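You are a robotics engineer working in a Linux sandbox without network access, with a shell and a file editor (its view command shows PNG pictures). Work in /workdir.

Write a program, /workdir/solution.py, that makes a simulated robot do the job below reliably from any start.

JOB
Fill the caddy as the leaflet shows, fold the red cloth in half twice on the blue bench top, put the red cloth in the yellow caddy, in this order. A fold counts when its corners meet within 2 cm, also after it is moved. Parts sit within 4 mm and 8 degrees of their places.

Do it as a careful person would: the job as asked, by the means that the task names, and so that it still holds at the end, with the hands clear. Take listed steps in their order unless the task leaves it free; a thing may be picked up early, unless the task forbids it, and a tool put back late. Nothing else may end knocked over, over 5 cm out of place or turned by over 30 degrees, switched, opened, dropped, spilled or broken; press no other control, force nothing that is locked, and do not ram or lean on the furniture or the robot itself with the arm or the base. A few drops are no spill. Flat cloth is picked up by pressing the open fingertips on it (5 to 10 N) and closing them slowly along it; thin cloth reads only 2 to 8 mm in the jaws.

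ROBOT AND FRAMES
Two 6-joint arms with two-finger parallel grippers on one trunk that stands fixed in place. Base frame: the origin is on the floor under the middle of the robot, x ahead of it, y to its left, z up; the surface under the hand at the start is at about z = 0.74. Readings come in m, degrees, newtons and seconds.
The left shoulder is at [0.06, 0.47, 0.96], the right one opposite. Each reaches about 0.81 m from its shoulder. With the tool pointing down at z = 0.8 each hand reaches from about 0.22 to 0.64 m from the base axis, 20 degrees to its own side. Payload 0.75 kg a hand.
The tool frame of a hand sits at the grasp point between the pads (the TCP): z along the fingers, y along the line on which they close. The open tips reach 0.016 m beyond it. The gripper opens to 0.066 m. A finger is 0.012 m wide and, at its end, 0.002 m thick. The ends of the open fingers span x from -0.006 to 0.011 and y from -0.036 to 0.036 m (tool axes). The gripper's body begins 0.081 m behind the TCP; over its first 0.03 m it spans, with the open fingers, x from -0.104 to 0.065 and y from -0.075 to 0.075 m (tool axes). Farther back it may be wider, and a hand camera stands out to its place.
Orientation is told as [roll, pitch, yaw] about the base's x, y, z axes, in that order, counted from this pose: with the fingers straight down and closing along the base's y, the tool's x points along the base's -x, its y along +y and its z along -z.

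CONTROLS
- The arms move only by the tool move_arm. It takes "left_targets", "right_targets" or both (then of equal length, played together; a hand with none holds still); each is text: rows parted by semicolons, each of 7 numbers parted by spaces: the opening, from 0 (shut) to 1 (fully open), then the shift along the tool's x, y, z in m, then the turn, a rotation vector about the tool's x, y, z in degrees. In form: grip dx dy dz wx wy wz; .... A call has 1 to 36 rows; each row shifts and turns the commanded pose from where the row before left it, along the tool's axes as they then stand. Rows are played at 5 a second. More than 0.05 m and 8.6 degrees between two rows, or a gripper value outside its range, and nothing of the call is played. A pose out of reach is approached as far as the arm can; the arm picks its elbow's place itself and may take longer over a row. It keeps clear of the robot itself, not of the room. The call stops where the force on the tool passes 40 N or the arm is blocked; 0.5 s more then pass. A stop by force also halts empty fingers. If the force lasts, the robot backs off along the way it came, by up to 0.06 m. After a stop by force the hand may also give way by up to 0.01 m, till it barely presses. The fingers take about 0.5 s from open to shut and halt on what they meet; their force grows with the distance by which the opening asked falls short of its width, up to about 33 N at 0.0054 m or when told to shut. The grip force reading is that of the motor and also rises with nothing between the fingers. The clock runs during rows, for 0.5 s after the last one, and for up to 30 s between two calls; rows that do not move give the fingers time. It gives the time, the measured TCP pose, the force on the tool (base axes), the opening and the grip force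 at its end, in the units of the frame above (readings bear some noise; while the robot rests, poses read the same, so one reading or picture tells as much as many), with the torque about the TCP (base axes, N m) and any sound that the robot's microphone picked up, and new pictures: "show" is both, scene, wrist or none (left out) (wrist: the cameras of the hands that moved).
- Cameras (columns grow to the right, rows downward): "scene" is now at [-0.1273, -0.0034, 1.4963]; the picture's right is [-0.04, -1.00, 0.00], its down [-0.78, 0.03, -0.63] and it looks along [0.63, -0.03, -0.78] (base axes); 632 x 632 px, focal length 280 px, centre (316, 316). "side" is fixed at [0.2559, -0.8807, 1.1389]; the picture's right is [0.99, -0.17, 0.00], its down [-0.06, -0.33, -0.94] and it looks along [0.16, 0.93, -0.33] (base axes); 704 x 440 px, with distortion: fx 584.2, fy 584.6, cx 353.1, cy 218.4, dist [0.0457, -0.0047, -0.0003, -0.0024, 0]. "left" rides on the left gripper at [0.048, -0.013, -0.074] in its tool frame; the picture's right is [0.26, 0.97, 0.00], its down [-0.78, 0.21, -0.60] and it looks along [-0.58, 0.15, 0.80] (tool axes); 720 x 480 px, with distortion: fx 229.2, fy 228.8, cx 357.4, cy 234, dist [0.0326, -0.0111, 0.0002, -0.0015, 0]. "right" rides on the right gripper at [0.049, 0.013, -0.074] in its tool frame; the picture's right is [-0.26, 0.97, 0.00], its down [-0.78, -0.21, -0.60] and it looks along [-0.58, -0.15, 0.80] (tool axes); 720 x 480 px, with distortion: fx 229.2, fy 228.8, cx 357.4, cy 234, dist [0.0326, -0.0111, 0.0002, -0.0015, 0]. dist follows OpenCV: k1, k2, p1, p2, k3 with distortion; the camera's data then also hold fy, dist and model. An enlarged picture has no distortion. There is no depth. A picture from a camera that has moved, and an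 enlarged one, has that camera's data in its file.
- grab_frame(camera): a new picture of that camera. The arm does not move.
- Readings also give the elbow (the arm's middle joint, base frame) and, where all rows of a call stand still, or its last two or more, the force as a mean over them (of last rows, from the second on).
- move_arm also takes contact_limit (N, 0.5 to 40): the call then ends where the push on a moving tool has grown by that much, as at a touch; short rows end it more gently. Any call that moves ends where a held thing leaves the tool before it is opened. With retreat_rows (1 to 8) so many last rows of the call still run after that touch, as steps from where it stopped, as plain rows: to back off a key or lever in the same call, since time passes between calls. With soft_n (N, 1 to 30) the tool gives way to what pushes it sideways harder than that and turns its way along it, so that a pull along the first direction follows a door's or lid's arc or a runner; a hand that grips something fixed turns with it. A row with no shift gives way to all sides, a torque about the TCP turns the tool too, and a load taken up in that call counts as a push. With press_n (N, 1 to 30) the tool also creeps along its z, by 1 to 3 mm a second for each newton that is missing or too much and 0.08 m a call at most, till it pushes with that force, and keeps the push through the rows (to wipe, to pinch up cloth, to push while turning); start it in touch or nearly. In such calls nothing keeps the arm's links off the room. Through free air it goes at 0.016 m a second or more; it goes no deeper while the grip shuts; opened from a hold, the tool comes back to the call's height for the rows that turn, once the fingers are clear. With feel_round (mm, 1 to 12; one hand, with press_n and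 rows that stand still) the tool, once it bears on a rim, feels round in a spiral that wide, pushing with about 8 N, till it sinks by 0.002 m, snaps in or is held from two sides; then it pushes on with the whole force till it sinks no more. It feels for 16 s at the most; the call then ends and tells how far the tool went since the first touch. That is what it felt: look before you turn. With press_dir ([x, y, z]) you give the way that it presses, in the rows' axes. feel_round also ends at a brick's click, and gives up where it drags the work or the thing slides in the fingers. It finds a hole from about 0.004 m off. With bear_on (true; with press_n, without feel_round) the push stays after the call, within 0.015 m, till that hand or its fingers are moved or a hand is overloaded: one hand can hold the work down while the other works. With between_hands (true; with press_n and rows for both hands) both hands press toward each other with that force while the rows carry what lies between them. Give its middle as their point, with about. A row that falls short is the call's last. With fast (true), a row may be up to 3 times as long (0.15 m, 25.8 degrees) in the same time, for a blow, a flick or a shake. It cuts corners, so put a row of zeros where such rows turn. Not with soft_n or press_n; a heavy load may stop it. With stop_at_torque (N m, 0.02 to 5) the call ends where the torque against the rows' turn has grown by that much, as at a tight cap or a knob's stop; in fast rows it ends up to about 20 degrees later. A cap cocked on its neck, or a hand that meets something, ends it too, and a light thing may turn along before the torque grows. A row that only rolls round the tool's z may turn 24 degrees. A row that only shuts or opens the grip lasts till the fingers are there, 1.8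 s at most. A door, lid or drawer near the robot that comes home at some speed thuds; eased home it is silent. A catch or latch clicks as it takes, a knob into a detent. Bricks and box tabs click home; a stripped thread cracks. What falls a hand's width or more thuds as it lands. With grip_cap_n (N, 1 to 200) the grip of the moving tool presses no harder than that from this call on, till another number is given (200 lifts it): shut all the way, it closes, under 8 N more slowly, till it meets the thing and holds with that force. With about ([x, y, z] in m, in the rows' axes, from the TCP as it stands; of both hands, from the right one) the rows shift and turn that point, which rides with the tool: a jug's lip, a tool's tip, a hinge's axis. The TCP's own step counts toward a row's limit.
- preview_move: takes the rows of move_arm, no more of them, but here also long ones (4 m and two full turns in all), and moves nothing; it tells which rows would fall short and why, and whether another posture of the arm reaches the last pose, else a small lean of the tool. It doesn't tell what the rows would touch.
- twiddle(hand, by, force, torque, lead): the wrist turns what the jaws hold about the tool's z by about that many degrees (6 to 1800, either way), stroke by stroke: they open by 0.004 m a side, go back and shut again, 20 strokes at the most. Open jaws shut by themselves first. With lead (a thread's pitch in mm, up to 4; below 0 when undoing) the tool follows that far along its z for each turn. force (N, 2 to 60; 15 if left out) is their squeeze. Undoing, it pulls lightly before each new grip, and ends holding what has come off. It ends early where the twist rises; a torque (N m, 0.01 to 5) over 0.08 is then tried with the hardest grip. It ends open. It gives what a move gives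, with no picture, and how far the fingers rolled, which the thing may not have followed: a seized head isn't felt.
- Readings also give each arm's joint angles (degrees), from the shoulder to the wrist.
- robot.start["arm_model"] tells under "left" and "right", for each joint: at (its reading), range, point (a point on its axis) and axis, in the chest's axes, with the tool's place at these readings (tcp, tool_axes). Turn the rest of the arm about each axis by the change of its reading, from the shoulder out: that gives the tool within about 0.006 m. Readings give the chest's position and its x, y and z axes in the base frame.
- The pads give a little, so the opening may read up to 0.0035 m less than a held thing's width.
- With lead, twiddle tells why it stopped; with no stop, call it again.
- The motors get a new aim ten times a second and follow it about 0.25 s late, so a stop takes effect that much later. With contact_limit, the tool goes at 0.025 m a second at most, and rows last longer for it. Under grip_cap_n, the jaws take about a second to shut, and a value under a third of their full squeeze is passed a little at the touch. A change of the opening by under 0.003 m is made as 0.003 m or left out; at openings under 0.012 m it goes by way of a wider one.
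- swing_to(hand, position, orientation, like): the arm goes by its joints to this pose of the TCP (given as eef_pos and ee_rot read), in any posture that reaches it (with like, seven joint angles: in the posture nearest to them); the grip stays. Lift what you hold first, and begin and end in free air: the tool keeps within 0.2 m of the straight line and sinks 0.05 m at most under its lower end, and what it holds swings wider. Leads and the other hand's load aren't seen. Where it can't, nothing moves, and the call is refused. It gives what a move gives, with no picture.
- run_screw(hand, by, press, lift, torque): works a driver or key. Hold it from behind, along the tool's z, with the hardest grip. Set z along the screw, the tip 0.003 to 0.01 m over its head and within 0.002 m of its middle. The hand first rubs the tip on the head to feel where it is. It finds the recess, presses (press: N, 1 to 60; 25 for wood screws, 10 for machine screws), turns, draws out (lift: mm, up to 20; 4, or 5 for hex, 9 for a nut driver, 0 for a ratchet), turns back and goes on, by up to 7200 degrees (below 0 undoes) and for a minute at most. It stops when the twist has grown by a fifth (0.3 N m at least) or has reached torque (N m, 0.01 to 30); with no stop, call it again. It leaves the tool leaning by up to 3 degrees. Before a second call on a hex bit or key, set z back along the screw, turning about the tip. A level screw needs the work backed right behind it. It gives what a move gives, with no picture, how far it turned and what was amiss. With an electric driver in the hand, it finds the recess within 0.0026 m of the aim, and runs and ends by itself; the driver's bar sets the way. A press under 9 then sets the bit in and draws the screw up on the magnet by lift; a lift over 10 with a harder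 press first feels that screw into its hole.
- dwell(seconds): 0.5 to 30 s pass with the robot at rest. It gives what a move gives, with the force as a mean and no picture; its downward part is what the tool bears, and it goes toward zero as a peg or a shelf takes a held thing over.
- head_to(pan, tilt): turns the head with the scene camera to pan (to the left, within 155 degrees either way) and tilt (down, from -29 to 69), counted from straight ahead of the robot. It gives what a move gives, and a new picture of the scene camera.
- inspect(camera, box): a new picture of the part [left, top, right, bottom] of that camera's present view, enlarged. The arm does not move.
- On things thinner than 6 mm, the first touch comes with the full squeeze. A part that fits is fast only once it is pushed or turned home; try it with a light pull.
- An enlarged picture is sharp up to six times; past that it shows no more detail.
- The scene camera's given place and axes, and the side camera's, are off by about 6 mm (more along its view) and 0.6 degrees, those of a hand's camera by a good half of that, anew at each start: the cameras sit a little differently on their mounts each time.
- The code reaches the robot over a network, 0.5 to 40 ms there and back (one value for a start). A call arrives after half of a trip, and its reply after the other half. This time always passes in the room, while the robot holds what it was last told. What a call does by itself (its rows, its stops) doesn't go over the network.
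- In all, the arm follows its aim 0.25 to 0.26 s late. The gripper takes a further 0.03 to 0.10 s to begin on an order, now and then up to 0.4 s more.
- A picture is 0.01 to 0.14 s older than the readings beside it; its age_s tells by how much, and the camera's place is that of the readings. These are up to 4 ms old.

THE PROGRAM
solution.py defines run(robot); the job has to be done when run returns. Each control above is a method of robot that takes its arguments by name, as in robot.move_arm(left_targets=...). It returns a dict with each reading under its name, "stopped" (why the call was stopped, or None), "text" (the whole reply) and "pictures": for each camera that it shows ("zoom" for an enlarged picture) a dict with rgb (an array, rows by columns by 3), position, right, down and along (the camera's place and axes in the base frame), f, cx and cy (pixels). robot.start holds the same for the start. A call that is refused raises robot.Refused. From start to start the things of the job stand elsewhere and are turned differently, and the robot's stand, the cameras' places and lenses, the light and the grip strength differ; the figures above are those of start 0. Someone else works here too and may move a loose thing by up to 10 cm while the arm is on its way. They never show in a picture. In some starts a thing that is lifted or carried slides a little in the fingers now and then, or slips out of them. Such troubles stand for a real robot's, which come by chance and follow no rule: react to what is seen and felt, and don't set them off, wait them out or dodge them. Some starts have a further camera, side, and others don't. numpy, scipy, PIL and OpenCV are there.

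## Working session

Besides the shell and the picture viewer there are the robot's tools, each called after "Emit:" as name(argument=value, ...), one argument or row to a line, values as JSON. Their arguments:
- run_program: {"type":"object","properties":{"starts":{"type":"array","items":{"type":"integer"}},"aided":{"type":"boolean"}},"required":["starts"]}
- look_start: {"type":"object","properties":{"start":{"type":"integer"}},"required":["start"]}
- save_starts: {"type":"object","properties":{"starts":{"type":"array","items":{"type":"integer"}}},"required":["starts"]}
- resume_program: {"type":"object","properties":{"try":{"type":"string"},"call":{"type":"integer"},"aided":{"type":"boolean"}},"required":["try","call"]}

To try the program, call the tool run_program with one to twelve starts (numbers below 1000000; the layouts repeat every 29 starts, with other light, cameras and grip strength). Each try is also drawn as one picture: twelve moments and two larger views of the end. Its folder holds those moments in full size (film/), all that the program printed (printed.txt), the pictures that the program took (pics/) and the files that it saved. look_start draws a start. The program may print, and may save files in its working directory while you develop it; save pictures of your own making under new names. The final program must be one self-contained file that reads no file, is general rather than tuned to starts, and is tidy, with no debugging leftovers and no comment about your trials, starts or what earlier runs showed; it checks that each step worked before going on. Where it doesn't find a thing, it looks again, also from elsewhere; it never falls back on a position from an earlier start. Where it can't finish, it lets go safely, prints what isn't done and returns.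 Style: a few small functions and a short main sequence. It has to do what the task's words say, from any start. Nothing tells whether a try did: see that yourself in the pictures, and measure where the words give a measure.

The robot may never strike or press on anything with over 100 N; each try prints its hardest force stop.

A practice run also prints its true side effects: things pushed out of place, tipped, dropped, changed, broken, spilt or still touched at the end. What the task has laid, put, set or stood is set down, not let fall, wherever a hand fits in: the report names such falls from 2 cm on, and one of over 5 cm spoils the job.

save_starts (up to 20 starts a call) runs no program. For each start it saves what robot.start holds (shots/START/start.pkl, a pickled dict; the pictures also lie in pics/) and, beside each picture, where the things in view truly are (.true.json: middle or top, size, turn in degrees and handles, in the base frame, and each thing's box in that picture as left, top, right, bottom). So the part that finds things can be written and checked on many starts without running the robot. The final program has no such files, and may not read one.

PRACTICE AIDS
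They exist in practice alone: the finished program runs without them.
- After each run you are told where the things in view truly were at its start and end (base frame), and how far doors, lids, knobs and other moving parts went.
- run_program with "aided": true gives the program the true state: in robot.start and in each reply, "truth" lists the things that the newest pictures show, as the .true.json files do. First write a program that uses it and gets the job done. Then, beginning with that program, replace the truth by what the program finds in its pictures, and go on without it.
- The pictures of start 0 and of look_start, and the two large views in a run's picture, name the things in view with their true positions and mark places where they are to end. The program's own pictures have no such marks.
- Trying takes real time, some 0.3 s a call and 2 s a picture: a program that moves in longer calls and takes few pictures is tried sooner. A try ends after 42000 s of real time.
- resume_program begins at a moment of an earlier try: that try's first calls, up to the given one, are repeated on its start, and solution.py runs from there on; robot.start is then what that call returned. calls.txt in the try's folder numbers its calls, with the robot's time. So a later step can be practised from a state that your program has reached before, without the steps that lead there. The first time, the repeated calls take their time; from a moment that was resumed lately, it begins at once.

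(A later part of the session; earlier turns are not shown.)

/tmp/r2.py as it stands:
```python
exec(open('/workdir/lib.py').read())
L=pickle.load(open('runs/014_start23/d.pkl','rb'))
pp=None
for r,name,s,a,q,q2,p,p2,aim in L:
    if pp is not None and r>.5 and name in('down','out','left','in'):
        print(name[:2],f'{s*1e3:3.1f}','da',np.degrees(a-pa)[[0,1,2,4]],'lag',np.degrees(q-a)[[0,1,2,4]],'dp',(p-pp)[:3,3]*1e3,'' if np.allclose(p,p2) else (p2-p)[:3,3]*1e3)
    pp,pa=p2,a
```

```bash
cd /workdir; cat src/x_dev.py src/x_cloth.py src/w_cloth.py src/v_cloth.py src/r2.py
```

```text
import pickle
np.set_printoptions(precision=3,suppress=True,linewidth=170)
TRUTH={}
import builtins
_log=open('log.txt','w')
def print(*a): builtins.print(*a,file=_log,flush=True)
_call=Cell.call
def _note(r):
    for t in r.get('truth') or []: TRUTH[t['name']+('T' if 'top' in t else '')]=t
def _spy(self,control,**a):
    r=_call(self,control,**a); _note(r)
    if r.get('stopped'): print('STOP',r['time_s'],r['stopped'])
    extra=[l for l in r['text'].split('\n') if not l.startswith(('left_','right_','time_s','chest','head pan','truth','left joints','right joints','stopped','stops so')) and l.strip()]
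    if extra and control in ('move_arm','swing_to'): print('TEXT',r.get('time_s'),' | '.join(extra)[:260])
    return r
Cell.call=_spy
U=np.repeat([1e3,57.3],3)
TAB=np.array([[0.455, -0.2, 0.384, 0.258], [0.51, -0.227, 0.398, 0.266], [0.509, -0.284, 0.399, 0.239], [0.534, -0.249, 0.385, 0.236], [0.44, -0.045, 0.404, 0.432], [0.511, -0.257, 0.401, 0.272], [0.56, -0.494, 0.455, 0.02], [0.455, -0.35, 0.384, 0.06], [0.557, -0.21, 0.459, 0.298], [0.496, -0.358, 0.41, 0.104], [0.455, -0.2, 0.41, 0.204], [0.471, -0.299, 0.384, 0.208], [0.474, -0.45, 0.415, 0.072], [0.505, -0.15, 0.447, 0.284], [0.455, -0.3, 0.387, 0.146], [0.487, -0.394, 0.405, 0.165], [0.507, -0.344, 0.383, 0.118], [0.455, -0.2, 0.415, 0.232], [0.51, -0.259, 0.407, 0.264], [0.481, -0.324, 0.418, 0.088], [0.539, -0.256, 0.397, 0.171], [0.447, -0.406, 0.377, 0.079], [0.526, -0.317, 0.388, 0.114], [0.48, -0.354, 0.385, 0.134], [0.483, -0.216, 0.386, 0.219], [0.455, -0.2, 0.403, 0.221], [0.473, -0.22, 0.414, 0.266], [0.488, -0.237, 0.413, 0.227], [0.565, -0.34, 0.419, 0.154]])
def layout():
    return int(np.argmin(norm(TAB-[*TRUTH['yellow caddy']['centre'][:2],*TRUTH['red cloth']['centre'][:2]],axis=1)))
def say(arm,tag='',goal=None):
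    H=arm.hand()
    print(tag,arm.side[0],'t',arm.cell.reply['time_s'],H[:3,3],'' if goal is None else (gap(goal,H)*U).round(1),'F',arm.reading('force'),'gap',arm.reading('finger_gap'),arm.reading('gripper_force'))
def to_scene(cell):
    t=TRUTH['yellow caddy']; return cell.caddy@inv(frame(turn(UP*rad(t['yaw'])),(*t['centre'][:2],BENCH)))
def cloth(cell,tag='',pic=True):
    if not hasattr(cell,'cbox'):
        m=np.array(TRUTH['red cloth']['centre']); cell.cbox=m+np.array([[-.2,.25,0],[.2,-.25,0],[.2,.25,.12],[-.2,-.25,0]])
    if pic: cell.scene(cell.cbox)
    t=TRUTH['red cloth']; c=apply(cell.G,t['own_corners'])
    print(tag,'cloth',(c-[0,0,.74]).__mul__(1000).round().astype(int).tolist(),t['top_z'],t.get('lies_open')); return c

def guarded(f):
    def run(robot):
        try: f(robot)
        except Exception:
            import traceback; print(traceback.format_exc()[-700:])
    return run
N={'purple':'purple capped bottle','blue':'blue capped bottle','green':'green capped bottle','red':'red capped bottle','spirit':'small spirit bottle','thermometer':'thermometer case','marker':'black labelling marker'}
D=[]
def keep(tag,v,arm,part,**more):
    D.append(dict(tag=tag,k=part.name,rgb=cv2.imencode('.png',v.rgb.astype(np.uint8))[1],pose=v.pose,focal=v.focal,centre=v.centre,dist=v.dist,hand=arm.hand(),truth=dict(TRUTH.get(N[part.name],{})),caddy=arm.cell.caddy,**more))
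    pickle.dump(D[-1],open('d.pkl','ab'))
def err(cell,part,pose):
    t=TRUTH.get(N[part.name])
    if not t: return ''
    return ((apply(pose,UP*part.height/2)-apply(cell.G,t['centre']))*1e3).round(1),round((np.degrees(heading(pose[:,0])-heading(cell.G[:,0]))-t['yaw']+90+180)%360-180),t['tilt']
def again(robot):
    """pop the next queued experiment and rebuild the cell of its try"""
    import os,types
    jobs=eval(open('/workdir/queue.txt').read())
    here=np.array(robot.start['left_joint angles']); t=robot.start['time_s']
    for i,(name,kw) in enumerate(jobs):
        if not any(abs(float(l.split()[1])-t)<.11 and 'swing_to' in l for l in open(f'/workdir/runs/{name}/calls.txt') if l[0].isdigit()): continue
        try: os.close(os.open(f'/workdir/q/{i}',os.O_CREAT|os.O_EXCL)); break
        except FileExistsError: pass
    print('JOB',i,name,kw)
    cell=Cell(types.SimpleNamespace(start=pickle.load(open(f"/workdir/shots/{name.split('start')[1]}/start.pkl",'rb')))); cell.robot,cell.reply=robot,robot.start
    s=pickle.load(open(f"/workdir/runs/{kw.pop('state',name)}/state.pkl",'rb')); cell.caddy,cell.G,cell.scene_error=s['caddy'],s['G'],s['se']
    for a,e in zip(cell.arms,s['errors']): a.errors,a.doubt,a.aim,a.leaning=e; a.grip=.45
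    cell.lenses['scene']=View(cell.call('head_to',pan=0,tilt=50)['pictures']['scene'])
    return cell,kw
def at_tip(point,yaw,tilt=0): return tool_pose(point,yaw,tilt)@inv(TIP)
def fit_tilt(arm,pts,yaw,lo=0):
    return next(t for t in rad(np.arange(lo,70,2)) if all(arm.stretch(at_tip(p,yaw,t))<.58 for p in pts))
def about_tip(P,rv):
    T=P@TIP; return frame(turn(rv)@T[:3,:3],T[:3,3])@inv(TIP)
def eased(arm,P):
    axis=unit(np.cross(P[:3,2],(P@TIP)[:3,3]-arm.shoulder))
    for a in rad(np.arange(0,70)):
        Q=about_tip(P,axis*a)
        if arm.reaches(Q): return Q
    raise Trouble('out of reach')
def see(cell,tag=''):
    m=np.array(TRUTH['red cloth']['centre'])
    if not hasattr(cell,'cbox'): cell.cbox=m+np.array([[-.2,.25,0],[.2,-.25,0],[.2,.25,.12],[-.2,-.25,0]])
    o=cloth_outline(cell.scene(cell.cbox)); cloth(cell,tag,False); return o
def sight_cloth(arm,o):
    v=arm.look(); before=arm.hand()
    pose,info,met=fit_outline(v,o)
    arm.learn_eye(pose,info); print('sight',arm.side,met.sum(),len(met),(gap(before,arm.hand())*U).round(1))
def pinch(cell,poses,o,op=1.0,n=6,steps=6):
    for a,P in poses.items():
        a.swing(eased(a,shifted(P,UP*.14))); a.jaws(1)
        if o is not None: sight_cloth(a,o)
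        a.jaws(op)
        if len(poses)>1 and a is cell.left and norm((poses[cell.left]-poses[cell.right])[:3,3])<.25: a.park()
    light={}
    for a,P in list(poses.items())[::-1]:
        if norm((a.hand()-P)[:3,3])>.2: a.swing(eased(a,shifted(P,UP*.1)@frame(origin=(0,0,-.04))))
        light[a]=a.press(P,n); say(a,'press',P)
    if len(poses)==1: a.look()
    pushed={a:a.aim for a in poses}
    squeeze(cell,{a:[(pushed[a],x) for x in np.r_[np.linspace(op,0,steps+1)[1:],0,0]] for a in poses})
    for a,P in poses.items(): say(a,'shut',P); a.stopped=False
    squeeze(cell,{a:[(light[a],0)] for a in poses})
def squeeze(cell,rows):
    """play rows on, through stops for a thing that seems to leave the fingers"""
    import re
    for _ in range(8):
        try: return cell.play(rows)
        except Trouble as t:
            if 'left the tool' not in str(t): raise
            n=int(re.search(r'row (\d+)',str(t))[1])
            for a in rows: a.stopped=False
            rows={a:r[min(n-1,len(r)-1):] for a,r in rows.items()}
def line(H,way):
    a,b=[(P@TIP)[:3,3] for P in H.values()]; u=unit(np.cross(UP,a-b)); u*=np.sign(u@way)
    return frame(turn(UP*heading(u)),(a+b)/2)
def fold(cell,H,way,goal,depth,pull,tag):
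    F=line(H,way)
    rel={a:shifted(inv(F)@P,np.array([0,1,0])*np.sign((inv(F)@P@TIP)[1,3])*pull/2) for a,P in H.items()}
    drag=depth+.02; hang=depth-.015
    def at(G,x,z,roll=0): return {a:eased(a,G@nudge([x,0,z,0,roll,0])@rel[a]) for a in H}
    def go(*ps): cell.move({a:[p[a] for p in ps] for a in H},step=.02)
    top=goal@frame(origin=(-drag,0,0))
    go(at(F,0,.02),at(F,0,depth/2),*[at(blend(F,top,s),0,depth+.02) for s in (0,.25,.5,.75,1)])
    cloth(cell,tag+'up'); print([a.reading('finger_gap') for a in H])
    if tag=='2':
        for a in H: a.look()
    path=[at(goal,-drag*(1-s),h,rad(15)*s) for s,h in ((0,hang),(.2,hang-.012),(.4,hang*.72),(.6,hang*.48),(.8,hang*.25),(1,.008))]
    go(*path)
    cell.play({a:[(a.aim,.15),(a.aim,.3),(a.aim,.45)] for a in H})
    go(at(goal,.02,.028,rad(15)),at(goal,.02,.13,rad(15)))
    for a in H: a.park()
    return see(cell,tag+'done')
def fold1(cell,mid,rho,op=.7,inset=.019,pull=.008,off=0,way=1,skew=0):
    L,R=cell.arms; o=see(cell); c=corners_of(o); c[:,2]=BENCH+.001
    X=unit(c[3]+c[2]-c[0]-c[1]); Y=np.cross(UP,X); hx=heading(X)
    A=(c[1]+c[2])/2; B=(c[0]+c[3])/2; Y=unit(B-A); M=(A+B)/2-X*off; A=edge(o,M,-Y)+Y*inset; B=edge(o,M,Y)-Y*inset; A-=X*skew; B+=X*skew
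    H={L:at_tip(B,hx-np.pi/2,fit_tilt(L,[B],hx-np.pi/2,10)),R:at_tip(A,hx+np.pi/2,fit_tilt(R,[A],hx+np.pi/2,10))}
    pinch(cell,H,o,op)
    rho+=np.pi*(way<0); return fold(cell,H,X*way,frame(turn(UP*rho),np.r_[mid,BENCH+.001]+along(rho)*.075),.15,pull,'1')
def edge(o,M,u):
    v=np.cross(UP,u); s=o[(abs((o-M)@v)<.025)&((o-M)@u>0)]; return M+u*np.median((s-M)@u)
def fold2(cell,o,rho,folded,dy,tf,to,inset=.008,op=.7,pull=.004,side=-1,shift=.0):
    L,R=cell.arms
    c=apply(frame(turn(UP*rho)),corners_of(apply(frame(turn(UP*-rho)),o)))
    Y=unit(c[0]-c[1]); X=np.cross(Y,UP); M=(c[0]+c[1])/2+X*.07; M[2]=BENCH+.001
    other=L if folded is R else R
    A=edge(o,M,X)-X*.02; B=edge(o,M,-X)+X*inset; print('grips',A,B,norm(A-B))
    H={folded:at_tip(A,heading(-X)+rad(dy),rad(tf)),other:at_tip(B,heading(X),rad(to))}; print('stretch',[a.stretch(P) for a,P in H.items()])
    H={a:H[a] for a in cell.arms}
    pinch(cell,H,o,op)
    F=line(H,Y*side)
    return fold(cell,H,Y*side,F@frame(origin=(.09+shift,0,0)),.19,pull,'2')
def begin(robot,arms=(0,1)):
    cell=Cell(robot); _note(robot.start); k=layout(); survey(cell); cell.G=to_scene(cell)
    for i in arms: calibrate(cell.arms[i]); cell.arms[i].park()
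    return cell,k

def save(cell): pickle.dump(dict(errors=[(a.errors,a.doubt,a.aim,a.leaning) for a in cell.arms],caddy=cell.caddy,G=cell.G,se=cell.scene_error),open('state.pkl','wb'))
def strip(o,rho=0):
    c=apply(frame(turn(UP*rho)),corners_of(apply(frame(turn(UP*-rho)),o))); Y=unit(c[0]+c[3]-c[1]-c[2]); M=c.mean(0); M[2]=BENCH
    return M,np.cross(Y,UP),Y
def scoop_pose(a,E,out,op,roll,clear=.005):
    half=op*.033; g=E+out*(clear-half*np.cos(roll))+UP*((half+.002)*np.sin(roll))
    yaw=heading(np.cross(out,UP)); yaw+=np.pi*(np.cos(yaw-a.bearing(g))<0)
    return next(P for t in rad(np.arange(0,45,2)) for P in [about_tip(at_tip(g+UP*.008*np.sin(t),yaw,t),np.cross(UP,out)*roll)] if a.reaches(P))

def spread(c): return int(round(1e3*max(norm(a-b) for a in c for b in c)))
def scoop(cell,a,o,out_hint,op=.6,roll=5,clear=.005,n=7,side=0):
    M,X,Y=strip(o); out=max((X,-X,Y,-Y),key=lambda u:u@out_hint)
    E=edge(o,M+np.cross(UP,out)*side,out); P=scoop_pose(a,E,out,op,rad(roll),clear)
    print('scoop',a.side,E,out,'tilt',np.degrees(np.arccos(-P[2,2])).round())
    pinch(cell,{a:P},o,op,n); return P,out
def held_at(a,P,point,out,roll=0,yaw=0):
    """the scoop pose P with its tip at a point, rolled so that the wrist leads along -out*sign"""
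    T=P@TIP; lean=np.arcsin(T[:3,2]@out)
    return eased(a,frame(turn(UP*yaw)@turn(np.cross(UP,out)*(lean+roll))@T[:3,:3],point)@inv(TIP))
def let_off(a,P,way,op=.35):
    a.jaws(op/2,op); a.move(eased(a,shifted(P,way*.025+UP*.015)),eased(a,shifted(P,way*.03+UP*.12)),step=.02); a.park()
def fold2A(cell,a,o,hint,apex=.12,tail=.027,drag=0):
    M,X,Y=strip(o); out=Y*np.sign(Y@hint); far=edge(o,M,-out)
    P,out=scoop(cell,a,o,out); S=(P@TIP)[:3,3]; S[2]=BENCH
    if drag: path=[(0,.02),(0,.1),(0,drag)]
    else: path=[(0,.015),(.025,.06),(.07,apex*.9),(.13,apex),(.19,apex)]
    a.move(*[held_at(a,P,S-out*s+UP*h,out) for s,h in path],step=.02)
    o2=see(cell,'mid'); a.look(); print('gap',a.reading('finger_gap'))
    c=apply(cell.G,TRUTH['red cloth']['own_corners']); low=c[[1,2]] if hint[1]>0 else c[[0,3]]; up=c[[0,3]] if hint[1]>0 else c[[1,2]]
    tip=(a.hand()@TIP)[:3,3]; v=np.cross(UP,out); print('upper corners rel tip',(up-tip)@v*1e3,(up-tip)[:,2]*1e3)
    side=((up-tip)@v).mean(); goal=low.mean(0)-v*side+out*tail; goal[2]=BENCH
    d=goal-tip; d[2]=0; h0=tip[2]-BENCH
    path=[(.25,h0*.93,4),(.5,h0*.75,8),(.7,h0*.52,12),(.87,h0*.28,15),(1,.012,15)]
    poses=[held_at(a,P,goal-d*(1-s)+UP*h,out,-rad(r)) for s,h,r in path]
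    a.move(*poses,step=.02); a.settle(poses[-1],.003,2); say(a,'laid',poses[-1]); a.look(); cloth(cell,'laid')
    let_off(a,poses[-1],-out)
    o=see(cell,'2done'); print('SPREAD2',spread(np.array(TRUTH['red cloth']['own_corners']))); return o
def relay(cell,a,o,hint,depth,flip=False,**k):
    """scoop an edge of the packet, hang it and lay it down again"""
    P,out=scoop(cell,a,o,hint,**k); S=(P@TIP)[:3,3]; S[2]=BENCH
    a.move(*[held_at(a,P,S-out*s*depth+UP*h*depth,out) for s,h in ((0,.1),(.1,.4),(.35,.75),(.7,.98),(.85,1.15))],step=.02)
    cloth(cell,'hang'); a.look(); print('gap',a.reading('finger_gap'))
    way=-out if flip else out; end=S-out*depth if flip else S; hang=depth-.025
    poses=[held_at(a,P,end-way*depth*(1-s)+UP*h,out,rad(15)*s*(way@out)) for s,h in ((0,hang+.03),(0,hang),(.2,hang-.012),(.4,hang*.72),(.6,hang*.48),(.8,hang*.25),(1,.012))]
    a.move(*poses,step=.02); let_off(a,poses[-1],way)
    o=see(cell,'relaid'); print('SPREAD3',spread(np.array(TRUTH['red cloth']['own_corners']))); return o

def shut(cell,a,light,op,drift=np.zeros(3),steps=6):
    pushed=a.aim; rows=[(shifted(pushed,drift*s),op*(1-s)) for s in np.r_[np.linspace(0,1,steps+1)[1:],1,1]]
    for i in range(3):
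        try: cell.play({a:rows}); break
        except Trouble: a.stopped=False; a.aim=a.read(); rows=rows[-3:]
    say(a,'shut'); a.stopped=False; cell.play({a:[(shifted(light,drift),0)]})
def approach(a,P,o,op):
    a.swing(eased(a,shifted(P,UP*.14))); a.jaws(1)
    if o is not None: sight_cloth(a,o)
    a.jaws(op)
def scoop2(cell,a,o,out_hint,op=.6,roll=5,clear=.005,n=7,keep=1,side=0):
    M,X,Y=strip(o); out=max((X,-X,Y,-Y),key=lambda u:u@out_hint)
    E=edge(o,M-X*side,out); P=scoop_pose(a,E,out,op,rad(roll),clear); approach(a,P,o,op)
    light=a.press(P,n); say(a,'press',P); print('torque',a.reading('torque')); a.look(); drift=-out*op*.033*keep
    shut(cell,a,light,op,drift); a.look(); return shifted(P,drift),out
def flip(cell,a,o,hint,yaw=0,bow=0,top=.18,**k):
    P,out=scoop2(cell,a,o,hint,**k); S=(P@TIP)[:3,3]; S[2]=BENCH; v=np.cross(out,UP)
    up=[(0,.02,0),(.02,.06,.4),(.06,.1,.8),(.1,.14,1),(.13,top-.01,1),(.16,top,1)]
    a.move(*[held_at(a,P,S-out*s+UP*h+v*bow*w,out,0,rad(yaw)*w) for s,h,w in up],step=.02); a.look(); cloth(cell,'mid')
    c=apply(cell.G,TRUTH['red cloth']['own_corners']); low=c[[1,2]]
    tip=(a.hand()@TIP)[:3,3]
    goal=S-out*((S-low.mean(0))@out-.024); d=goal-tip; d[2]=0; h0=tip[2]-BENCH
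    poses=[held_at(a,P,goal-d*(1-s)+UP*max(h0*h,.012),out,-rad(r),rad(yaw)*w) for s,h,r,w in [(.25,.9,8,1),(.5,.68,15,.8),(.75,.38,15,.4),(1,0,15,0)]]
    a.move(*poses[:2],step=.02); a.look(); cloth(cell,'down'); a.move(*poses[2:],step=.02); a.look()
    let_off(a,poses[-1],-out)
    o=see(cell,'2done'); print('SPREAD2',spread(np.array(TRUTH['red cloth']['own_corners']))); return o
def tip_pose(point, yaw, tilt=0.0, roll=0.0):
    return frame(turn(along(yaw) * roll) @ tool_pose(point, yaw, tilt)[:3, :3], point) @ inv(TIP)
def tip(arm): return (arm.hand() @ TIP)[:3, 3]
def own(cell): return apply(cell.G, TRUTH['red cloth']['own_corners'])
def rel(cell,tag):
    c=own(cell); print(tag,'rel',((c-c[0])*1e3).round().astype(int).tolist(),'SPREAD',spread(c),'open',TRUTH['red cloth']['lies_open'])
def hover(arm,P,o):
    arm.swing(eased(arm,shifted(P,UP*.13))); arm.jaws(1)
    if o is not None: sight_cloth(arm,o)
def nip(cell,H,op,n=8,drift=np.zeros(3)):
    light={}
    for a,P in H.items():
        a.jaws(op); light[a]=a.press(P,n); say(a,'press',P)
    ops=np.linspace(op,.18,int((op-.18)/.06)+1)[1:]
    squeeze(cell,{a:[(shifted(a.aim,drift*(1-x/op)-UP*.0002*(i%2)),x) for i,x in enumerate(ops)] for a in H})
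    print('half',[(a.reading('finger_gap'),a.reading('gripper_force')) for a in H])
    squeeze(cell,{a:[(shifted(light[a],drift*.8),.18),(shifted(light[a],drift+UP*.0005),.18),(shifted(light[a],drift+UP*.0005),0)] for a in H})
    for i,x in enumerate((.07,.09,.055,.12,.03,0)):
        weak=[a for a in H if a.reading('gripper_force')<14]
        if not weak or not x: break
        was=[(a.reading('finger_gap'),a.reading('gripper_force')) for a in weak]
        squeeze(cell,{a:[(a.aim,x),(a.aim,0)] for a in weak}); print('FIRM',x,was,[(a.reading('finger_gap'),a.reading('gripper_force')) for a in weak])
    for a,P in H.items(): print('NIP',a.side[0],i,a.reading('finger_gap'),a.reading('gripper_force'),(gap(shifted(P,drift),a.hand())*U).round(1))
    if min(a.reading('finger_gap') for a in H)<.0012: raise Trouble('no cloth')
def hang_and_lay(cell,H,way,goal,depth,pull,tag,roll=15,comb=.04,low=.008,extra=.03,opn=.45):
    F=line(H,way)
    rel={a:shifted(inv(F)@P,np.array([0,1,0])*np.sign((inv(F)@P@TIP)[1,3])*pull/2) for a,P in H.items()}
    hang=depth-.023; drag=hang+extra
    def at(G,x,z,roll=0,s=1): return {a:eased(a,G@nudge([x,0,z,0,rad(roll),0])@blend(inv(F)@H[a],rel[a],s)) for a in H}
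    def go(*ps): cell.move({a:[p[a] for p in ps] for a in H},step=.02)
    top=goal@frame(origin=(-drag,0,0))
    go(at(F,0,.02,0,.3)); cloth(cell,tag+'low')
    go(at(F,0,depth/2),at(blend(F,top,.1),0,depth),*[at(blend(F,top,s),0,depth+.02) for s in (.25,.5,.75,1)])
    cloth(cell,tag+'up'); print('gaps',[a.reading('finger_gap') for a in H])
    go(*[at(goal,-drag*(1-s),h,roll*s) for s,h in ((0,hang+.005),(.25,hang-.02),(.45,hang*.68),(.65,hang*.44),(.85,hang*.2),(1,low))])
    squeeze(cell,{a:[(a.aim,.25),(a.aim,opn)] for a in H})
    go(at(goal,comb,low+.004,roll),at(goal,comb+.005,.04,roll),at(goal,comb,.13,roll))
    for a in H: a.park()
    o=see(cell,tag+'done'); return o
def first(cell,mid,rho,op=.7,inset=.019,n=8,off=0,way=1,pull=.02,**k):
    L,R=cell.arms; o=see(cell); c=corners_of(o); c[:,2]=BENCH+.001
    X=unit(c[3]+c[2]-c[0]-c[1]); hx=heading(X)
    A=(c[1]+c[2])/2; B=(c[0]+c[3])/2; Y=unit(B-A); M=(A+B)/2-X*off; A=edge(o,M,-Y)+Y*inset; B=edge(o,M,Y)-Y*inset
    H={L:at_tip(B,hx-np.pi/2,fit_tilt(L,[B],hx-np.pi/2,6)),R:at_tip(A,hx+np.pi/2,fit_tilt(R,[A],hx+np.pi/2,6))}
    for a in H: hover(a,H[a],o)
    nip(cell,H,op,n)
    r=rho+np.pi*(way<0)
    o=hang_and_lay(cell,H,X*way,frame(turn(UP*r),np.r_[mid,BENCH+.001]+along(r)*.052),.15,pull,tag='1',**k)
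    c=own(cell); X=along(rho); Y=np.cross(UP,X)
    print('FOLD1 dx',round((c[3]-c[0])@X*1e3),round((c[2]-c[1])@X*1e3),'dy',round((c[3]-c[0])@Y*1e3),round((c[2]-c[1])@Y*1e3),'top',TRUTH['red cloth']['top_z'],TRUTH['red cloth']['lies_open'])
    return o

def lean(P,bearing,angle): return about_tip(P,np.cross(UP,along(bearing))*angle)

def flip7(cell,o,d=.025,inR=.02,top=.175,drag=.07,endL=50,hl=.012,tail=.03,tiltR=35,out=(0,1)):
    L,R=cell.arms; M,X,Y=strip(o); hx=heading(X); c=corners_of(o); c[:,2]=BENCH; c0=own(cell)
    bis=unit(X-Y); C=c0[[1,2]].mean(0); C[2]=BENCH; g=C-bis*d; yaw=heading(bis)
    t=next(t for t in rad(np.arange(-20,45,1)) if L.reaches(tip_pose(g,yaw,t))); print('tiltL',np.degrees(t))
    PL=tip_pose(g+UP*.008*abs(np.sin(t)),yaw,t); hover(L,PL,o); nip(cell,{L:PL},1,6); L.look(); a=tip(L); a[2]=BENCH
    P1=shifted(lean(PL,hx+rad(80),rad(40)),UP*.02); L.move(shifted(PL,UP*.008),eased(L,P1),step=.02); L.look(); o1=see(cell,'Lheld')
    c1=corners_of(o1); c1[:,2]=BENCH; print('moved',((c1[1]-c[1])*1e3).round())
    B=edge(o1,c1[1]+Y*(inR+.005)+X*.03,-X); B+=Y*((c1[1]-B)@Y+inR)+X*.011; B[2]=BENCH+.005
    PR=tip_pose(B,hx+np.pi/2,rad(tiltR)); R.swing(shifted(PR,UP*.1-Y*.06-X*.02)); R.jaws(1); sight_cloth(R,o); R.move(shifted(PR,UP*.03)); nip(cell,{R:PR},.6,5); R.look()
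    b=tip(R); b[2]=BENCH; wide=(a-b)@X; print('wide',wide,'off',(a-b)@Y)
    fwd=unit(X+Y)
    def lpose(p,s):
        E=tip_pose(p,heading(-fwd),rad(endL)); return eased(L,blend(frame(P1[:3,:3],p),E@TIP,s)@inv(TIP))
    def pair(p,s,u=1):
        q=p-X*wide
        return lpose(p,s),eased(R,blend(frame(PR[:3,:3],q),lean(tip_pose(q,hx),hx+rad(215),rad(42))@TIP,u)@inv(TIP))
    def go(*ps): cell.move({L:[p[0] for p in ps],R:[p[1] for p in ps]},step=.02)
    go(pair(a+UP*.025,0,0)); go(pair(a+UP*.06,.1,.2),pair(a+UP*.11-Y*drag*.3,.2,.6),pair(a+UP*top-Y*drag,.4))
    o2=see(cell,'top'); L.look(); R.look()
    t4=own(cell); low=t4[[0,3]].mean(0); print('seen',((corners_of(o2)[3]-low)*1e3).round(),'corner-tip',((t4[[1,2]]-tip(L))*1e3).round().tolist())
    e=low-fwd*tail; e[2]=BENCH; D=e-tip(L); D[2]=0; print('D',D)
    path=[pair(e-D*(1-s)+UP*h,w) for s,h,w in ((.3,top*.92,.6),(.55,top*.72,.8),(.8,top*.42,1),(1,.025,1))]
    go(*path); say(L,'down',path[-1][0]); say(R,'down',path[-1][1]); cloth(cell,'down'); R.look()
    Q=path[-1][1]; squeeze(cell,{R:[(R.aim,.25),(R.aim,.6)]}); R.move(eased(R,shifted(Q,UP*.03-X*.01)),eased(R,shifted(Q,-Y*.05+UP*.12-X*.02)),step=.02); R.park()
    P=lpose(e+UP*hl,1); L.move(P,step=.01); L.settle(P,.002,3); say(L,'laid',P); L.look(); cloth(cell,'laid')
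    squeeze(cell,{L:[(L.aim,x) for x in (.25,.5,.75,1)]}); L.look(); cloth(cell,'open',False)
    L.move(shifted(P,(fwd*out[0]+UP*out[1])*.05),shifted(P,fwd*.05+UP*.14),step=.015); L.park()
    o=see(cell,'2done'); rel(cell,'2'); return o
def scoop_at(cell,a,E,hx,tilt,op,roll=3,clear=.005,n=7,side=1,keep=1):
    """side=1: the edge faces -Y"""
    Y=along(hx+np.pi/2)*side; half=op*.033
    for i in range(3):
        g=E+Y*(half-clear)+UP*(half*np.sin(rad(roll))+.008*np.sin(tilt))
        P=tip_pose(g,hx,tilt,rad(roll)*side); a.move(shifted(P,UP*.03))
        try: nip(cell,{a:P},op,n,Y*half*keep); return shifted(P,Y*half*keep)
        except Trouble as t:
            print('RETRY',t); a.stopped=False; a.jaws(.3); a.move(shifted(a.hand(),UP*.03)); op+=.05; half=op*.033; roll+=1
    raise Trouble('no scoop')
def roll_over(cell,o,op=.65,inset=.018,al=35,h=.05,hl=.014,lean=45,tail=0,roll=4,hold=.5,turnby=0,pics=1):
    L,R=cell.arms; M,X,Y=strip(o); hx=heading(X); c=corners_of(o); c[:,2]=BENCH; c0=own(cell)
    B=edge(o,c[1]+X*inset+Y*.03,-Y); B[2]=BENCH; hs=hx-rad(turnby)
    t=next(t for t in rad(np.arange(0,45,1)) if L.reaches(tip_pose(B+Y*.018,hs,t,rad(roll)))); print('tiltL',np.degrees(t))
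    hover(L,tip_pose(B+Y*.02,hs,t),o); scoop_at(cell,L,B,hs,t,op,roll); L.look(); a=tip(L); a[2]=BENCH
    C=c0[[1,2]].mean(0); C[2]=BENCH; g=a-C; print('g',g)
    def pose(s,alpha,z,lean):
        """the fold crosses the open edge at s from the corner, at an angle alpha"""
        n=along(hx+np.pi/2-rad(alpha)); p=a+2*((C+Y*s-a)@n)*n
        return eased(L,tip_pose(p+UP*z,hx-rad(2*alpha)*min(1,lean/30),0,-rad(lean)))
    L.move(eased(L,tip_pose(a+UP*.02,hs,t)),step=.02)
    n=along(hx+np.pi/2-rad(al))
    L.move(eased(L,tip_pose(a+UP*h+n*.025,hx-rad(al),0,-rad(25))),pose(.12,al,h,lean),step=.02); cloth(cell,'a'); L.look()
    print('corner-tip',((own(cell)[[1,2]]-tip(L))*1e3).round().tolist(),L.reading('finger_gap'))
    L.move(pose(.16,al*.85,h,lean),pose(.185,al*hold,h,lean),step=.02); cloth(cell,'b')
    L.move(pose(.19,al*hold*.4,h*.8,lean),step=.02); cloth(cell,'c'); low=own(cell)[[0,3]].mean(0)
    e=low+X*(g@X)-Y*(g@Y+tail); e[2]=BENCH
    P=tip_pose(e+UP*hl,hx,0,-rad(lean)); L.move(shifted(P,UP*.012),P,step=.015); L.settle(P,.002,2); say(L,'laid',P); cloth(cell,'laid'); L.look()
    L.jaws(.3,.6,.6); L.look(); cloth(cell,'open',False)
    L.move(shifted(P,Y*.05+UP*.015),shifted(P,Y*.07+UP*.12),step=.02); L.park()
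    o=see(cell,'2done'); rel(cell,'2'); return o
@guarded
def run(robot):
    cell,kw=again(robot); cell.cbox=np.array([[.22,.48,.74],[.55,.1,.74],[.45,.4,.95],[.22,.1,.9]])
    globals()[kw.pop('f')](cell,see(cell),**kw)
```

```bash
cd /workdir; cat src/u_cloth.py src/t_cloth.py; cat mk.sh lg.sh m5.py
```

```text
def slide(cell,o,goal=(.35,.05),n=4,inset=.03,op=1,spin=0):
    L,R=cell.arms; M,X,Y=strip(o); hx=heading(X); E=edge(o,M,-Y); E[2]=BENCH
    P=tip_pose(E+Y*inset+UP*.005,hx-np.pi/2); hover(L,P,o); L.jaws(op)
    light=L.press(P,n); say(L,'press',P); cloth(cell,'pressed')
    Q=tip_pose(np.r_[goal,BENCH]+along(np.pi/2+rad(spin))*inset+UP*.005,rad(spin)-np.pi/2)
    L.move(blend(P,Q,.5),step=.015); say(L,'half',blend(P,Q,.5)); cloth(cell,'half')
    L.move(Q,step=.015); say(L,'end',Q); cloth(cell,'end')
    cell.play({L:[(shifted(L.aim,UP*.02),op),(shifted(L.aim,UP*.04),op)]}); L.move(L.raised(Q,.12)); L.park()
    o=see(cell,'slid'); rel(cell,'slid'); return o
def pick(cell,o,op=.7,keep=1,clear=.005,roll=3,n=7,where=0,top=.215):
    L,R=cell.arms; M,X,Y=strip(o); hx=heading(X); E=edge(o,M+X*where,-Y); E[2]=BENCH; far=edge(o,M,Y)
    t=next(t for t in rad(np.arange(0,45,1)) if R.stretch(tip_pose(E+Y*.03,hx,t,rad(roll)))<.58); print('tiltR',np.degrees(t))
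    hover(R,tip_pose(E+Y*.02,hx,t),o); P=scoop_at(cell,R,E,hx,t,op,roll,clear,n,keep=keep); R.look(); a=tip(R); a[2]=BENCH
    R.move(eased(R,tip_pose(a+UP*.03,hx,t)),step=.02); cloth(cell,'lift'); R.look()
    R.move(eased(R,tip_pose(a+UP*.09,hx,t)),step=.02); cloth(cell,'lift2')
    R.move(eased(R,tip_pose(a+UP*.16,hx,t)),eased(R,tip_pose(a+UP*top-Y*.02,hx,t)),step=.02); cloth(cell,'hang'); rel(cell,'hang'); R.look(); print(tip(R),R.reading('finger_gap'))
    return hx
def lay(cell,hx,length=.17,end=.085,lean=25,out=.02):
    L,R=cell.arms; C=cell.caddy; cell.cbox=caddy_corners(C,.08)+UP*.04
    way=min((C[:3,1],-C[:3,1]),key=lambda w:w@along(hx+np.pi/2)); mid=apply(C,[-.028,0,FLOOR]); yaw=heading(way)+np.pi/2
    def at(s,z,lean=0): return eased(R,tip_pose(mid+way*s+UP*z,yaw,0,rad(lean)))
    R.move(eased(R,shifted(R.hand(),UP*.1)),at(-.12-out,length+.14),at(-.12-out,length+.02),step=.03); cloth(cell,'over')
    R.move(at(-.12-out,length-.005),at(-.08,length-.012),at(-.03,length*.75,lean*.4),step=.015); cloth(cell,'drag')
    R.move(at(.02,length*.45,lean*.8),at(.06,length*.2,lean),at(end,.016,lean),step=.015); cloth(cell,'laid'); rel(cell,'laid')
    R.jaws(.2,.35,.35); R.move(at(end+.012,.04,lean),at(end,.16,0),step=.02); R.park(); cloth(cell,'in'); rel(cell,'in')
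    print('in caddy',(apply(inv(C),own(cell))*1e3).round().tolist())
def corner_grip(cell,a,o,which,op=.9,clear=.004,roll=3,n=8,keep=1):
    c=corners_of(o); c[:,2]=BENCH; C=c[which]; u=unit(unit(c[which-1]-C)+unit(c[which-3]-C))
    yaw=heading(u)-np.pi/2; side=1
    if np.cos(yaw-a.bearing(C))<0: yaw+=np.pi; side=-1
    t=next(t for t in rad(np.arange(0,45,1)) if a.stretch(tip_pose(C+u*.04,yaw,t,rad(roll)*side))<.58); print('tilt',np.degrees(t),C,u)
    hover(a,tip_pose(C+u*.03,yaw,t),o); P=scoop_at(cell,a,C,yaw,t,op,roll,clear,n,side=side,keep=keep); a.look()
    return u,yaw,t,side
def hang_test(cell,o,arm='right',which=2,top=.25,flip=1,lean=30,**k):
    a=getattr(cell,arm); u,yaw,t,side=corner_grip(cell,a,o,which,**k); p=tip(a); p[2]=BENCH; print('corner-tip',((own(cell)-tip(a))*1e3).round().tolist())
    def at(s,z,lean=0): return eased(a,tip_pose(p+u*s+UP*z,yaw,t*max(0,1-z/.1),rad(lean)*side))
    a.move(at(0,.03),step=.02); cloth(cell,'lift'); a.look()
    a.move(at(.01,.09),at(.04,.15),step=.02); cloth(cell,'lift2')
    a.move(at(.07,top),step=.02); cloth(cell,'hang'); rel(cell,'hang'); a.look(); print(tip(a),a.reading('finger_gap'))
    s0,w=(-.06,1) if flip else (.2,-1)
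    a.move(at(s0,top),step=.02); a.move(at(s0+w*.02,.19),at(s0+w*.08,.15,-w*lean*.4),step=.015); cloth(cell,'drag')
    a.move(at(s0+w*.14,.1,-w*lean*.8),at(s0+w*.19,.05,-w*lean),at(s0+w*.23,.014,-w*lean),step=.015); cloth(cell,'laid'); rel(cell,'laid')
    a.jaws(.2,.4,.4); a.move(at(s0+w*.26,.03,-w*lean),at(s0+w*.26,.14),step=.02); a.park(); cloth(cell,'in'); rel(cell,'in')
def carried(aim,start,end):
    """an aim moved as a pose moves from start to end"""
    return frame(end[:3,:3]@start[:3,:3].T@aim[:3,:3],aim[:3,3]+end[:3,3]-start[:3,3])
def firm(cell,arms):
    for x in (.07,.09,.055,.12):
        weak=[a for a in arms if a.reading('gripper_force')<14]
        if not weak: break
        was=[(a.reading('finger_gap'),a.reading('gripper_force')) for a in weak]
        squeeze(cell,{a:[(a.aim,x+a.reading('finger_gap')/.066-.05),(a.aim,0)] for a in weak}); print('FIRM',x,was,[(a.reading('finger_gap'),a.reading('gripper_force')) for a in weak])
def scoop3(cell,a,o,E,u,w0=.055,h=.0065,clear=.005,n=6,cap=22,end=.012):
    yaw=heading(u)-np.pi/2; side=1
    if np.cos(yaw-a.bearing(E))<0: yaw+=np.pi; side=-1
    I=E+u*(w0-clear); I[2]=BENCH+h
    def pose(w,t):
        r=min(np.arcsin(min(1,h/w)),rad(cap))
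        return tip_pose(I-(u*np.cos(r)+UP*np.sin(r))*w/2+UP*.008*np.sin(t),yaw,t,r*side)
    t=next(t for t in rad(np.arange(0,45,1)) if max(a.stretch(pose(w,t)) for w in (w0,end))<.58); print('tilt',np.degrees(t))
    P=pose(w0,t); hover(a,P,o); a.jaws(w0/.066); light=a.press(P,n); say(a,'press',P); a.look(); pushed=a.aim
    ws=np.linspace(w0,end,int((w0-end)/.0035)+1)[1:]
    for part in np.array_split(ws,2):
        squeeze(cell,{a:[(shifted(carried(pushed,P,pose(w,t)),-UP*.0002*(i%2)),w/.066) for i,w in enumerate(part)]}); say(a,'closing',pose(part[-1],t)); a.look()
    Q=pose(end,t); L=carried(light,P,Q)
    squeeze(cell,{a:[(blend(a.aim,L,.5),end/.066),(blend(a.aim,L,.7),0),(blend(a.aim,L,.7),0)]}); firm(cell,[a]); squeeze(cell,{a:[(L,0)]})
    say(a,'shut',Q); a.look(); return yaw,t,side
def across(cell,a,o,C,u,d=.024,n=6):
    yaw=heading(u); side=1
    if np.cos(yaw-a.bearing(C))<0: yaw+=np.pi; side=-1
    t=next(t for t in rad(np.arange(0,45,1)) if a.stretch(tip_pose(C+u*d,yaw,t))<.58); print('tilt',np.degrees(t))
    P=tip_pose(C+u*d+UP*.008*np.sin(t),yaw,t); hover(a,P,o); light=a.press(P,n); say(a,'press',P); a.look(); pushed=a.aim
    for part in np.array_split(np.linspace(1,.22,13)[1:],2):
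        squeeze(cell,{a:[(shifted(pushed,-UP*.0002*(i%2)),x) for i,x in enumerate(part)]}); say(a,'closing',P); a.look()
    squeeze(cell,{a:[(blend(a.aim,light,.5),.22),(blend(a.aim,light,.7),0),(blend(a.aim,light,.7),0)]}); firm(cell,[a]); squeeze(cell,{a:[(light,0)]})
    say(a,'shut',P); a.look(); return yaw,t,side
def hang_test(cell,o,arm='left',which=0,top=.25,flip=1,lean=35,how='scoop',**k):
    a=getattr(cell,arm); c=corners_of(o); c[:,2]=BENCH; C=c[which]; u=unit(unit(c[which-1]-C)+unit(c[which-3]-C))
    if how=='scoop': yaw,t,side=scoop3(cell,a,o,C,u,**k)
    else: yaw,t,side=across(cell,a,o,C,u,**k)
    p=tip(a); p[2]=BENCH; print('corner-tip',((own(cell)-tip(a))*1e3).round().tolist())
    def at(s,z,lean=0): return eased(a,about_tip(tip_pose(p+u*s+UP*z,yaw),np.cross(u,UP)*rad(lean)))
    a.move(at(0,.03,15),step=.02); cloth(cell,'lift')
    a.move(at(.01,.09,15),at(.04,.15,15),step=.02); cloth(cell,'lift2')
    a.move(at(.07,top),step=.02); cloth(cell,'hang'); rel(cell,'hang'); print(tip(a),a.reading('finger_gap'))
    s0,w=(-.02,1) if flip else (.24,-1)
    a.move(at(s0,top),step=.02); a.move(at(s0+w*.02,.19),at(s0+w*.08,.15,-w*lean*.4),step=.015); cloth(cell,'drag')
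    a.move(at(s0+w*.14,.1,-w*lean*.8),at(s0+w*.19,.05,-w*lean),at(s0+w*.23,.014,-w*lean),step=.015); cloth(cell,'laid'); rel(cell,'laid')
    a.jaws(.2,.35,.35); a.move(at(s0+w*.26,.04,-w*lean),at(s0+w*.27,.14),step=.02); a.park(); cloth(cell,'in'); rel(cell,'in')
def scoop4(cell,a,E,u,w0=.046,h=.005,clear=.005,n=5,cap=14,end=.012,pics=0):
    yaw=heading(u)-np.pi/2; side=1
    if np.cos(yaw-a.bearing(E))<0: yaw+=np.pi; side=-1
    I=E+u*(w0-clear); I[2]=BENCH+h
    def pose(w,t):
        r=min(np.arcsin(min(1,h/w)),rad(cap))
        return tip_pose(I-(u*np.cos(r)+UP*np.sin(r))*w/2+UP*.008*np.sin(t),yaw,t,r*side)
    t=next(t for t in rad(np.arange(0,45,1)) if max(a.stretch(pose(w,t)) for w in (w0,end))<.575)
    P=pose(w0,t); a.grip=w0/.066; a.move(shifted(P,UP*.03)); light=a.press(P,n); pushed=a.aim; e=[(gap(P,a.hand())*U).round(1)[:3].tolist(),a.reading('force')]
    ws=np.linspace(w0,end,int((w0-end)/.0035)+1)[1:]
    for part in np.array_split(ws,2):
        squeeze(cell,{a:[(shifted(carried(pushed,P,pose(w,t)),-UP*.0002*(i%2)),w/.066) for i,w in enumerate(part)]}); e+=[(gap(pose(part[-1],t),a.hand())*U).round(1)[:3].tolist(),a.reading('force')]
        if pics: a.look()
    Q=pose(end,t); L=carried(light,P,Q); half=blend(a.aim,L,.5)
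    squeeze(cell,{a:[(half,end/.066),(half,0),(half,0)]}); firm(cell,[a]); squeeze(cell,{a:[(L,0)]})
    print('SCOOP h',h,'n',n,'tilt',round(np.degrees(t)),'gap',a.reading('finger_gap'),a.reading('gripper_force'),e,(gap(Q,a.hand())*U).round(1)[:3])
    return Q
def series(cell,o,trials):
    R=cell.right
    for i,(dy,k) in enumerate(trials):
        M,X,Y=strip(o); E=edge(o,M+Y*dy,-X); E[2]=BENCH
        hover(R,tip_pose(E+X*.02,heading(Y),rad(20)),o if i==0 else None)
        try:
            Q=scoop4(cell,R,E,X,**k); R.move(eased(R,shifted(Q,UP*.02)),step=.01); R.look()
            R.move(eased(R,shifted(Q,UP*.003-X*.008)),step=.01)
        except Trouble as t: print(t); R.stopped=False
        squeeze(cell,{R:[(R.aim,x) for x in (.3,.5,.7,.8,.8)]}); R.move(eased(R,shifted(R.hand(),UP*.05-X*.01)),step=.02); R.park(); o=see(cell)
def hang2(cell,o,inset=.02,top=.25,flip=1,lean=35,**k):
    a=cell.left; M,X,Y=strip(o); c=corners_of(o); c[:,2]=BENCH; E=edge(o,c[0]+X*inset-Y*.03,Y); E[2]=BENCH
    hover(a,tip_pose(E-Y*.02,heading(X)),o); Q=scoop4(cell,a,E,-Y,pics=1,**k); a.look(); cloth(cell,'shut',False)
    p=tip(a); p[2]=BENCH; print('corner-tip',((own(cell)-tip(a))*1e3).round().tolist()); u=unit(.14*X-.16*Y); yaw=heading(X)
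    def at(s,z,lean=0,turned=1): return eased(a,about_tip(tip_pose(p+u*s+UP*z,yaw+rad(41)*turned),np.cross(u,UP)*rad(lean)))
    a.move(at(0,.03,10,0),step=.02); cloth(cell,'lift'); a.look()
    a.move(at(.01,.09,10,.4),at(.04,.15,10,.8),step=.02); cloth(cell,'lift2')
    a.move(at(.09,top),step=.02); cloth(cell,'hang'); rel(cell,'hang'); print(tip(a),a.reading('finger_gap'))
    s0,w=(.03,1) if flip else (.26,-1)
    a.move(at(s0,top),step=.02); a.move(at(s0+w*.02,.19),at(s0+w*.08,.15,-w*lean*.4),step=.015); cloth(cell,'drag')
    a.move(at(s0+w*.14,.1,-w*lean*.8),at(s0+w*.19,.05,-w*lean),at(s0+w*.23,.014,-w*lean),step=.015); cloth(cell,'laid'); rel(cell,'laid')
    a.jaws(.2,.3,.3); a.move(at(s0+w*.26,.04,-w*lean),at(s0+w*.27,.14),step=.02); a.park(); cloth(cell,'in'); rel(cell,'in')
def drag_in(cell,o,op=.5,keep=.5,clear=.005,roll=3,n=6,where=0,over=.045,end=.085,lean=25):
    L,R=cell.arms; M,X,Y=strip(o); hx=heading(X); E=edge(o,M+X*where,-Y); E[2]=BENCH; C=cell.caddy
    t=next(t for t in rad(np.arange(0,45,1)) if R.stretch(tip_pose(E+Y*.03,hx,t,rad(roll)))<.58); print('tiltR',np.degrees(t))
    hover(R,tip_pose(E+Y*.02,hx,t),o); P=scoop_at(cell,R,E,hx,t,op,roll,clear,n,keep=keep); R.look(); a=tip(R); a[2]=BENCH; cloth(cell,'shut',False); rel(cell,'shut')
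    way=-C[:3,1]; mid=apply(C,[-.028,0,0]); yaw=heading(way)+np.pi/2
    cell.cbox=np.array([[.25,.2,.74],[.55,-.5,.74],[.55,.2,.74],[.25,-.5,.74]])
    def at(s,z,lean=0): return eased(R,tip_pose(mid+way*s+UP*z,yaw,0,rad(lean)))
    R.move(eased(R,tip_pose(a+UP*.015,hx,t)),step=.01); R.move(at(-.2,.015,10),at(-.15,over,15),step=.015); cloth(cell,'before'); rel(cell,'before')
    R.move(at(-.07,over,15),step=.015); cloth(cell,'on'); rel(cell,'on')
    R.move(at(0,.025,20),step=.015); cloth(cell,'half'); rel(cell,'half')
    R.move(at(end,.016,lean),step=.015); cloth(cell,'laid'); rel(cell,'laid')
    R.jaws(.2,.3,.3); R.move(at(end+.012,.04,lean),at(end,.16,0),step=.02); R.park(); cloth(cell,'in'); rel(cell,'in')
    print('in caddy',(apply(inv(C),own(cell))*1e3).round().tolist())
def corner_pinch(cell,o,w0=.055,n=14,inx=.018,iny=.02,h=0,still=0,diag=0,arm='left',top=.25,flip=1,lean=35):
    a=getattr(cell,arm); M,X,Y=strip(o); c=corners_of(o); C=c[0].copy(); C[2]=BENCH; u=turn(UP*rad(diag))@-Y; yaw=heading(u)+np.pi/2
    O=C+X*inx-Y*iny; r=np.arcsin(h/w0)
    P=tip_pose(O+u*w0/2+UP*(h/2 if h else .005),yaw,0,-r); hover(a,P,o); a.jaws(w0/.066); light=a.press(P,n); say(a,'press',P); a.look(); pushed=a.aim
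    ws=np.linspace(w0,.013,13)[1:]
    for part in np.array_split(ws,3):
        squeeze(cell,{a:[(shifted(pushed,-u*still*(w0-w)/2-UP*.0002*(i%2)),w/.066) for i,w in enumerate(part)]}); say(a,'closing',P); a.look(); cloth(cell,'',False)
    d=-u*still*(w0-.013)/2; light=shifted(light,d); half=blend(a.aim,light,.5)
    squeeze(cell,{a:[(half,.19),(half,0),(half,0)]}); firm(cell,[a]); squeeze(cell,{a:[(light,0)]}); say(a,'shut',P); a.look()
    p=tip(a); p[2]=BENCH; print('corner-tip',((own(cell)-tip(a))*1e3).round().tolist()); u=unit(.14*X-.16*Y)
    def at(s,z,lean=0,turned=1): return eased(a,about_tip(tip_pose(p+u*s+UP*z,yaw+rad(41-diag)*turned),np.cross(u,UP)*rad(lean)))
    a.move(at(0,.035,10,0),step=.02); cloth(cell,'lift'); a.look()
    if own(cell)[3,2]<BENCH+.008: return print('bottom lost')
    a.move(at(.01,.09,10,.4),at(.04,.15,10,.8),step=.02); cloth(cell,'lift2')
    a.move(at(.09,top),step=.02); cloth(cell,'hang'); rel(cell,'hang'); print(tip(a),a.reading('finger_gap'))
    s0,w=(.03,1) if flip else (.26,-1)
    a.move(at(s0,top),step=.02); a.move(at(s0+w*.02,.19),at(s0+w*.08,.15,-w*lean*.4),step=.015); cloth(cell,'drag')
    a.move(at(s0+w*.14,.1,-w*lean*.8),at(s0+w*.19,.05,-w*lean),at(s0+w*.23,.014,-w*lean),step=.015); cloth(cell,'laid'); rel(cell,'laid')
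    a.jaws(.2,.3,.3); a.move(at(s0+w*.26,.04,-w*lean),at(s0+w*.27,.14),step=.02); a.park(); cloth(cell,'in'); rel(cell,'in')
#!/bin/bash
cd /workdir; cat src/a_base.py src/b_view.py src/b_item.py src/c_arm.py $(for f in "$@"; do echo src/$f.py; done) > solution.py; python3 -m py_compile solution.py; date
#!/bin/bash
# lg.sh run pattern
for d in /workdir/runs/$1*; do echo "== $(basename $d)"; grep -E "$2" $d/log.txt | sed 's/array//g' | cut -c1-${3:-170}; done
import sys,glob,cv2,numpy as np
# m5.py height cols kinds run... : all pictures of these kinds, wrapped
h=int(sys.argv[1]); n=int(sys.argv[2]); ims=[]
for r in sys.argv[4:]:
  for d in sorted(glob.glob(f'runs/{r}*')):
    row=[]
    for f in sorted(glob.glob(d+'/pics/*.png')):
        if f.split('_')[-1][:-4] in sys.argv[3].split(',') and not f.split('/')[-1].startswith('000'):
            im=cv2.imread(f); w=im.shape[1]; 
            if w>im.shape[0]: im=im[40:340,210:510]
            im=cv2.resize(im,(h,h),interpolation=cv2.INTER_AREA); t=d[5:8]+':'+f.split('/')[-1][:3]
            cv2.putText(im,t,(3,14),0,0.45,(0,0,0),3); cv2.putText(im,t,(3,14),0,0.45,(0,255,255),1); row.append(im)
    ims+=row+[np.zeros((h,h,3),np.uint8)]*(-len(row)%n)
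cv2.imwrite('v/a.png',np.vstack([np.hstack(ims[i:i+n]) for i in range(0,len(ims),n)]))
```

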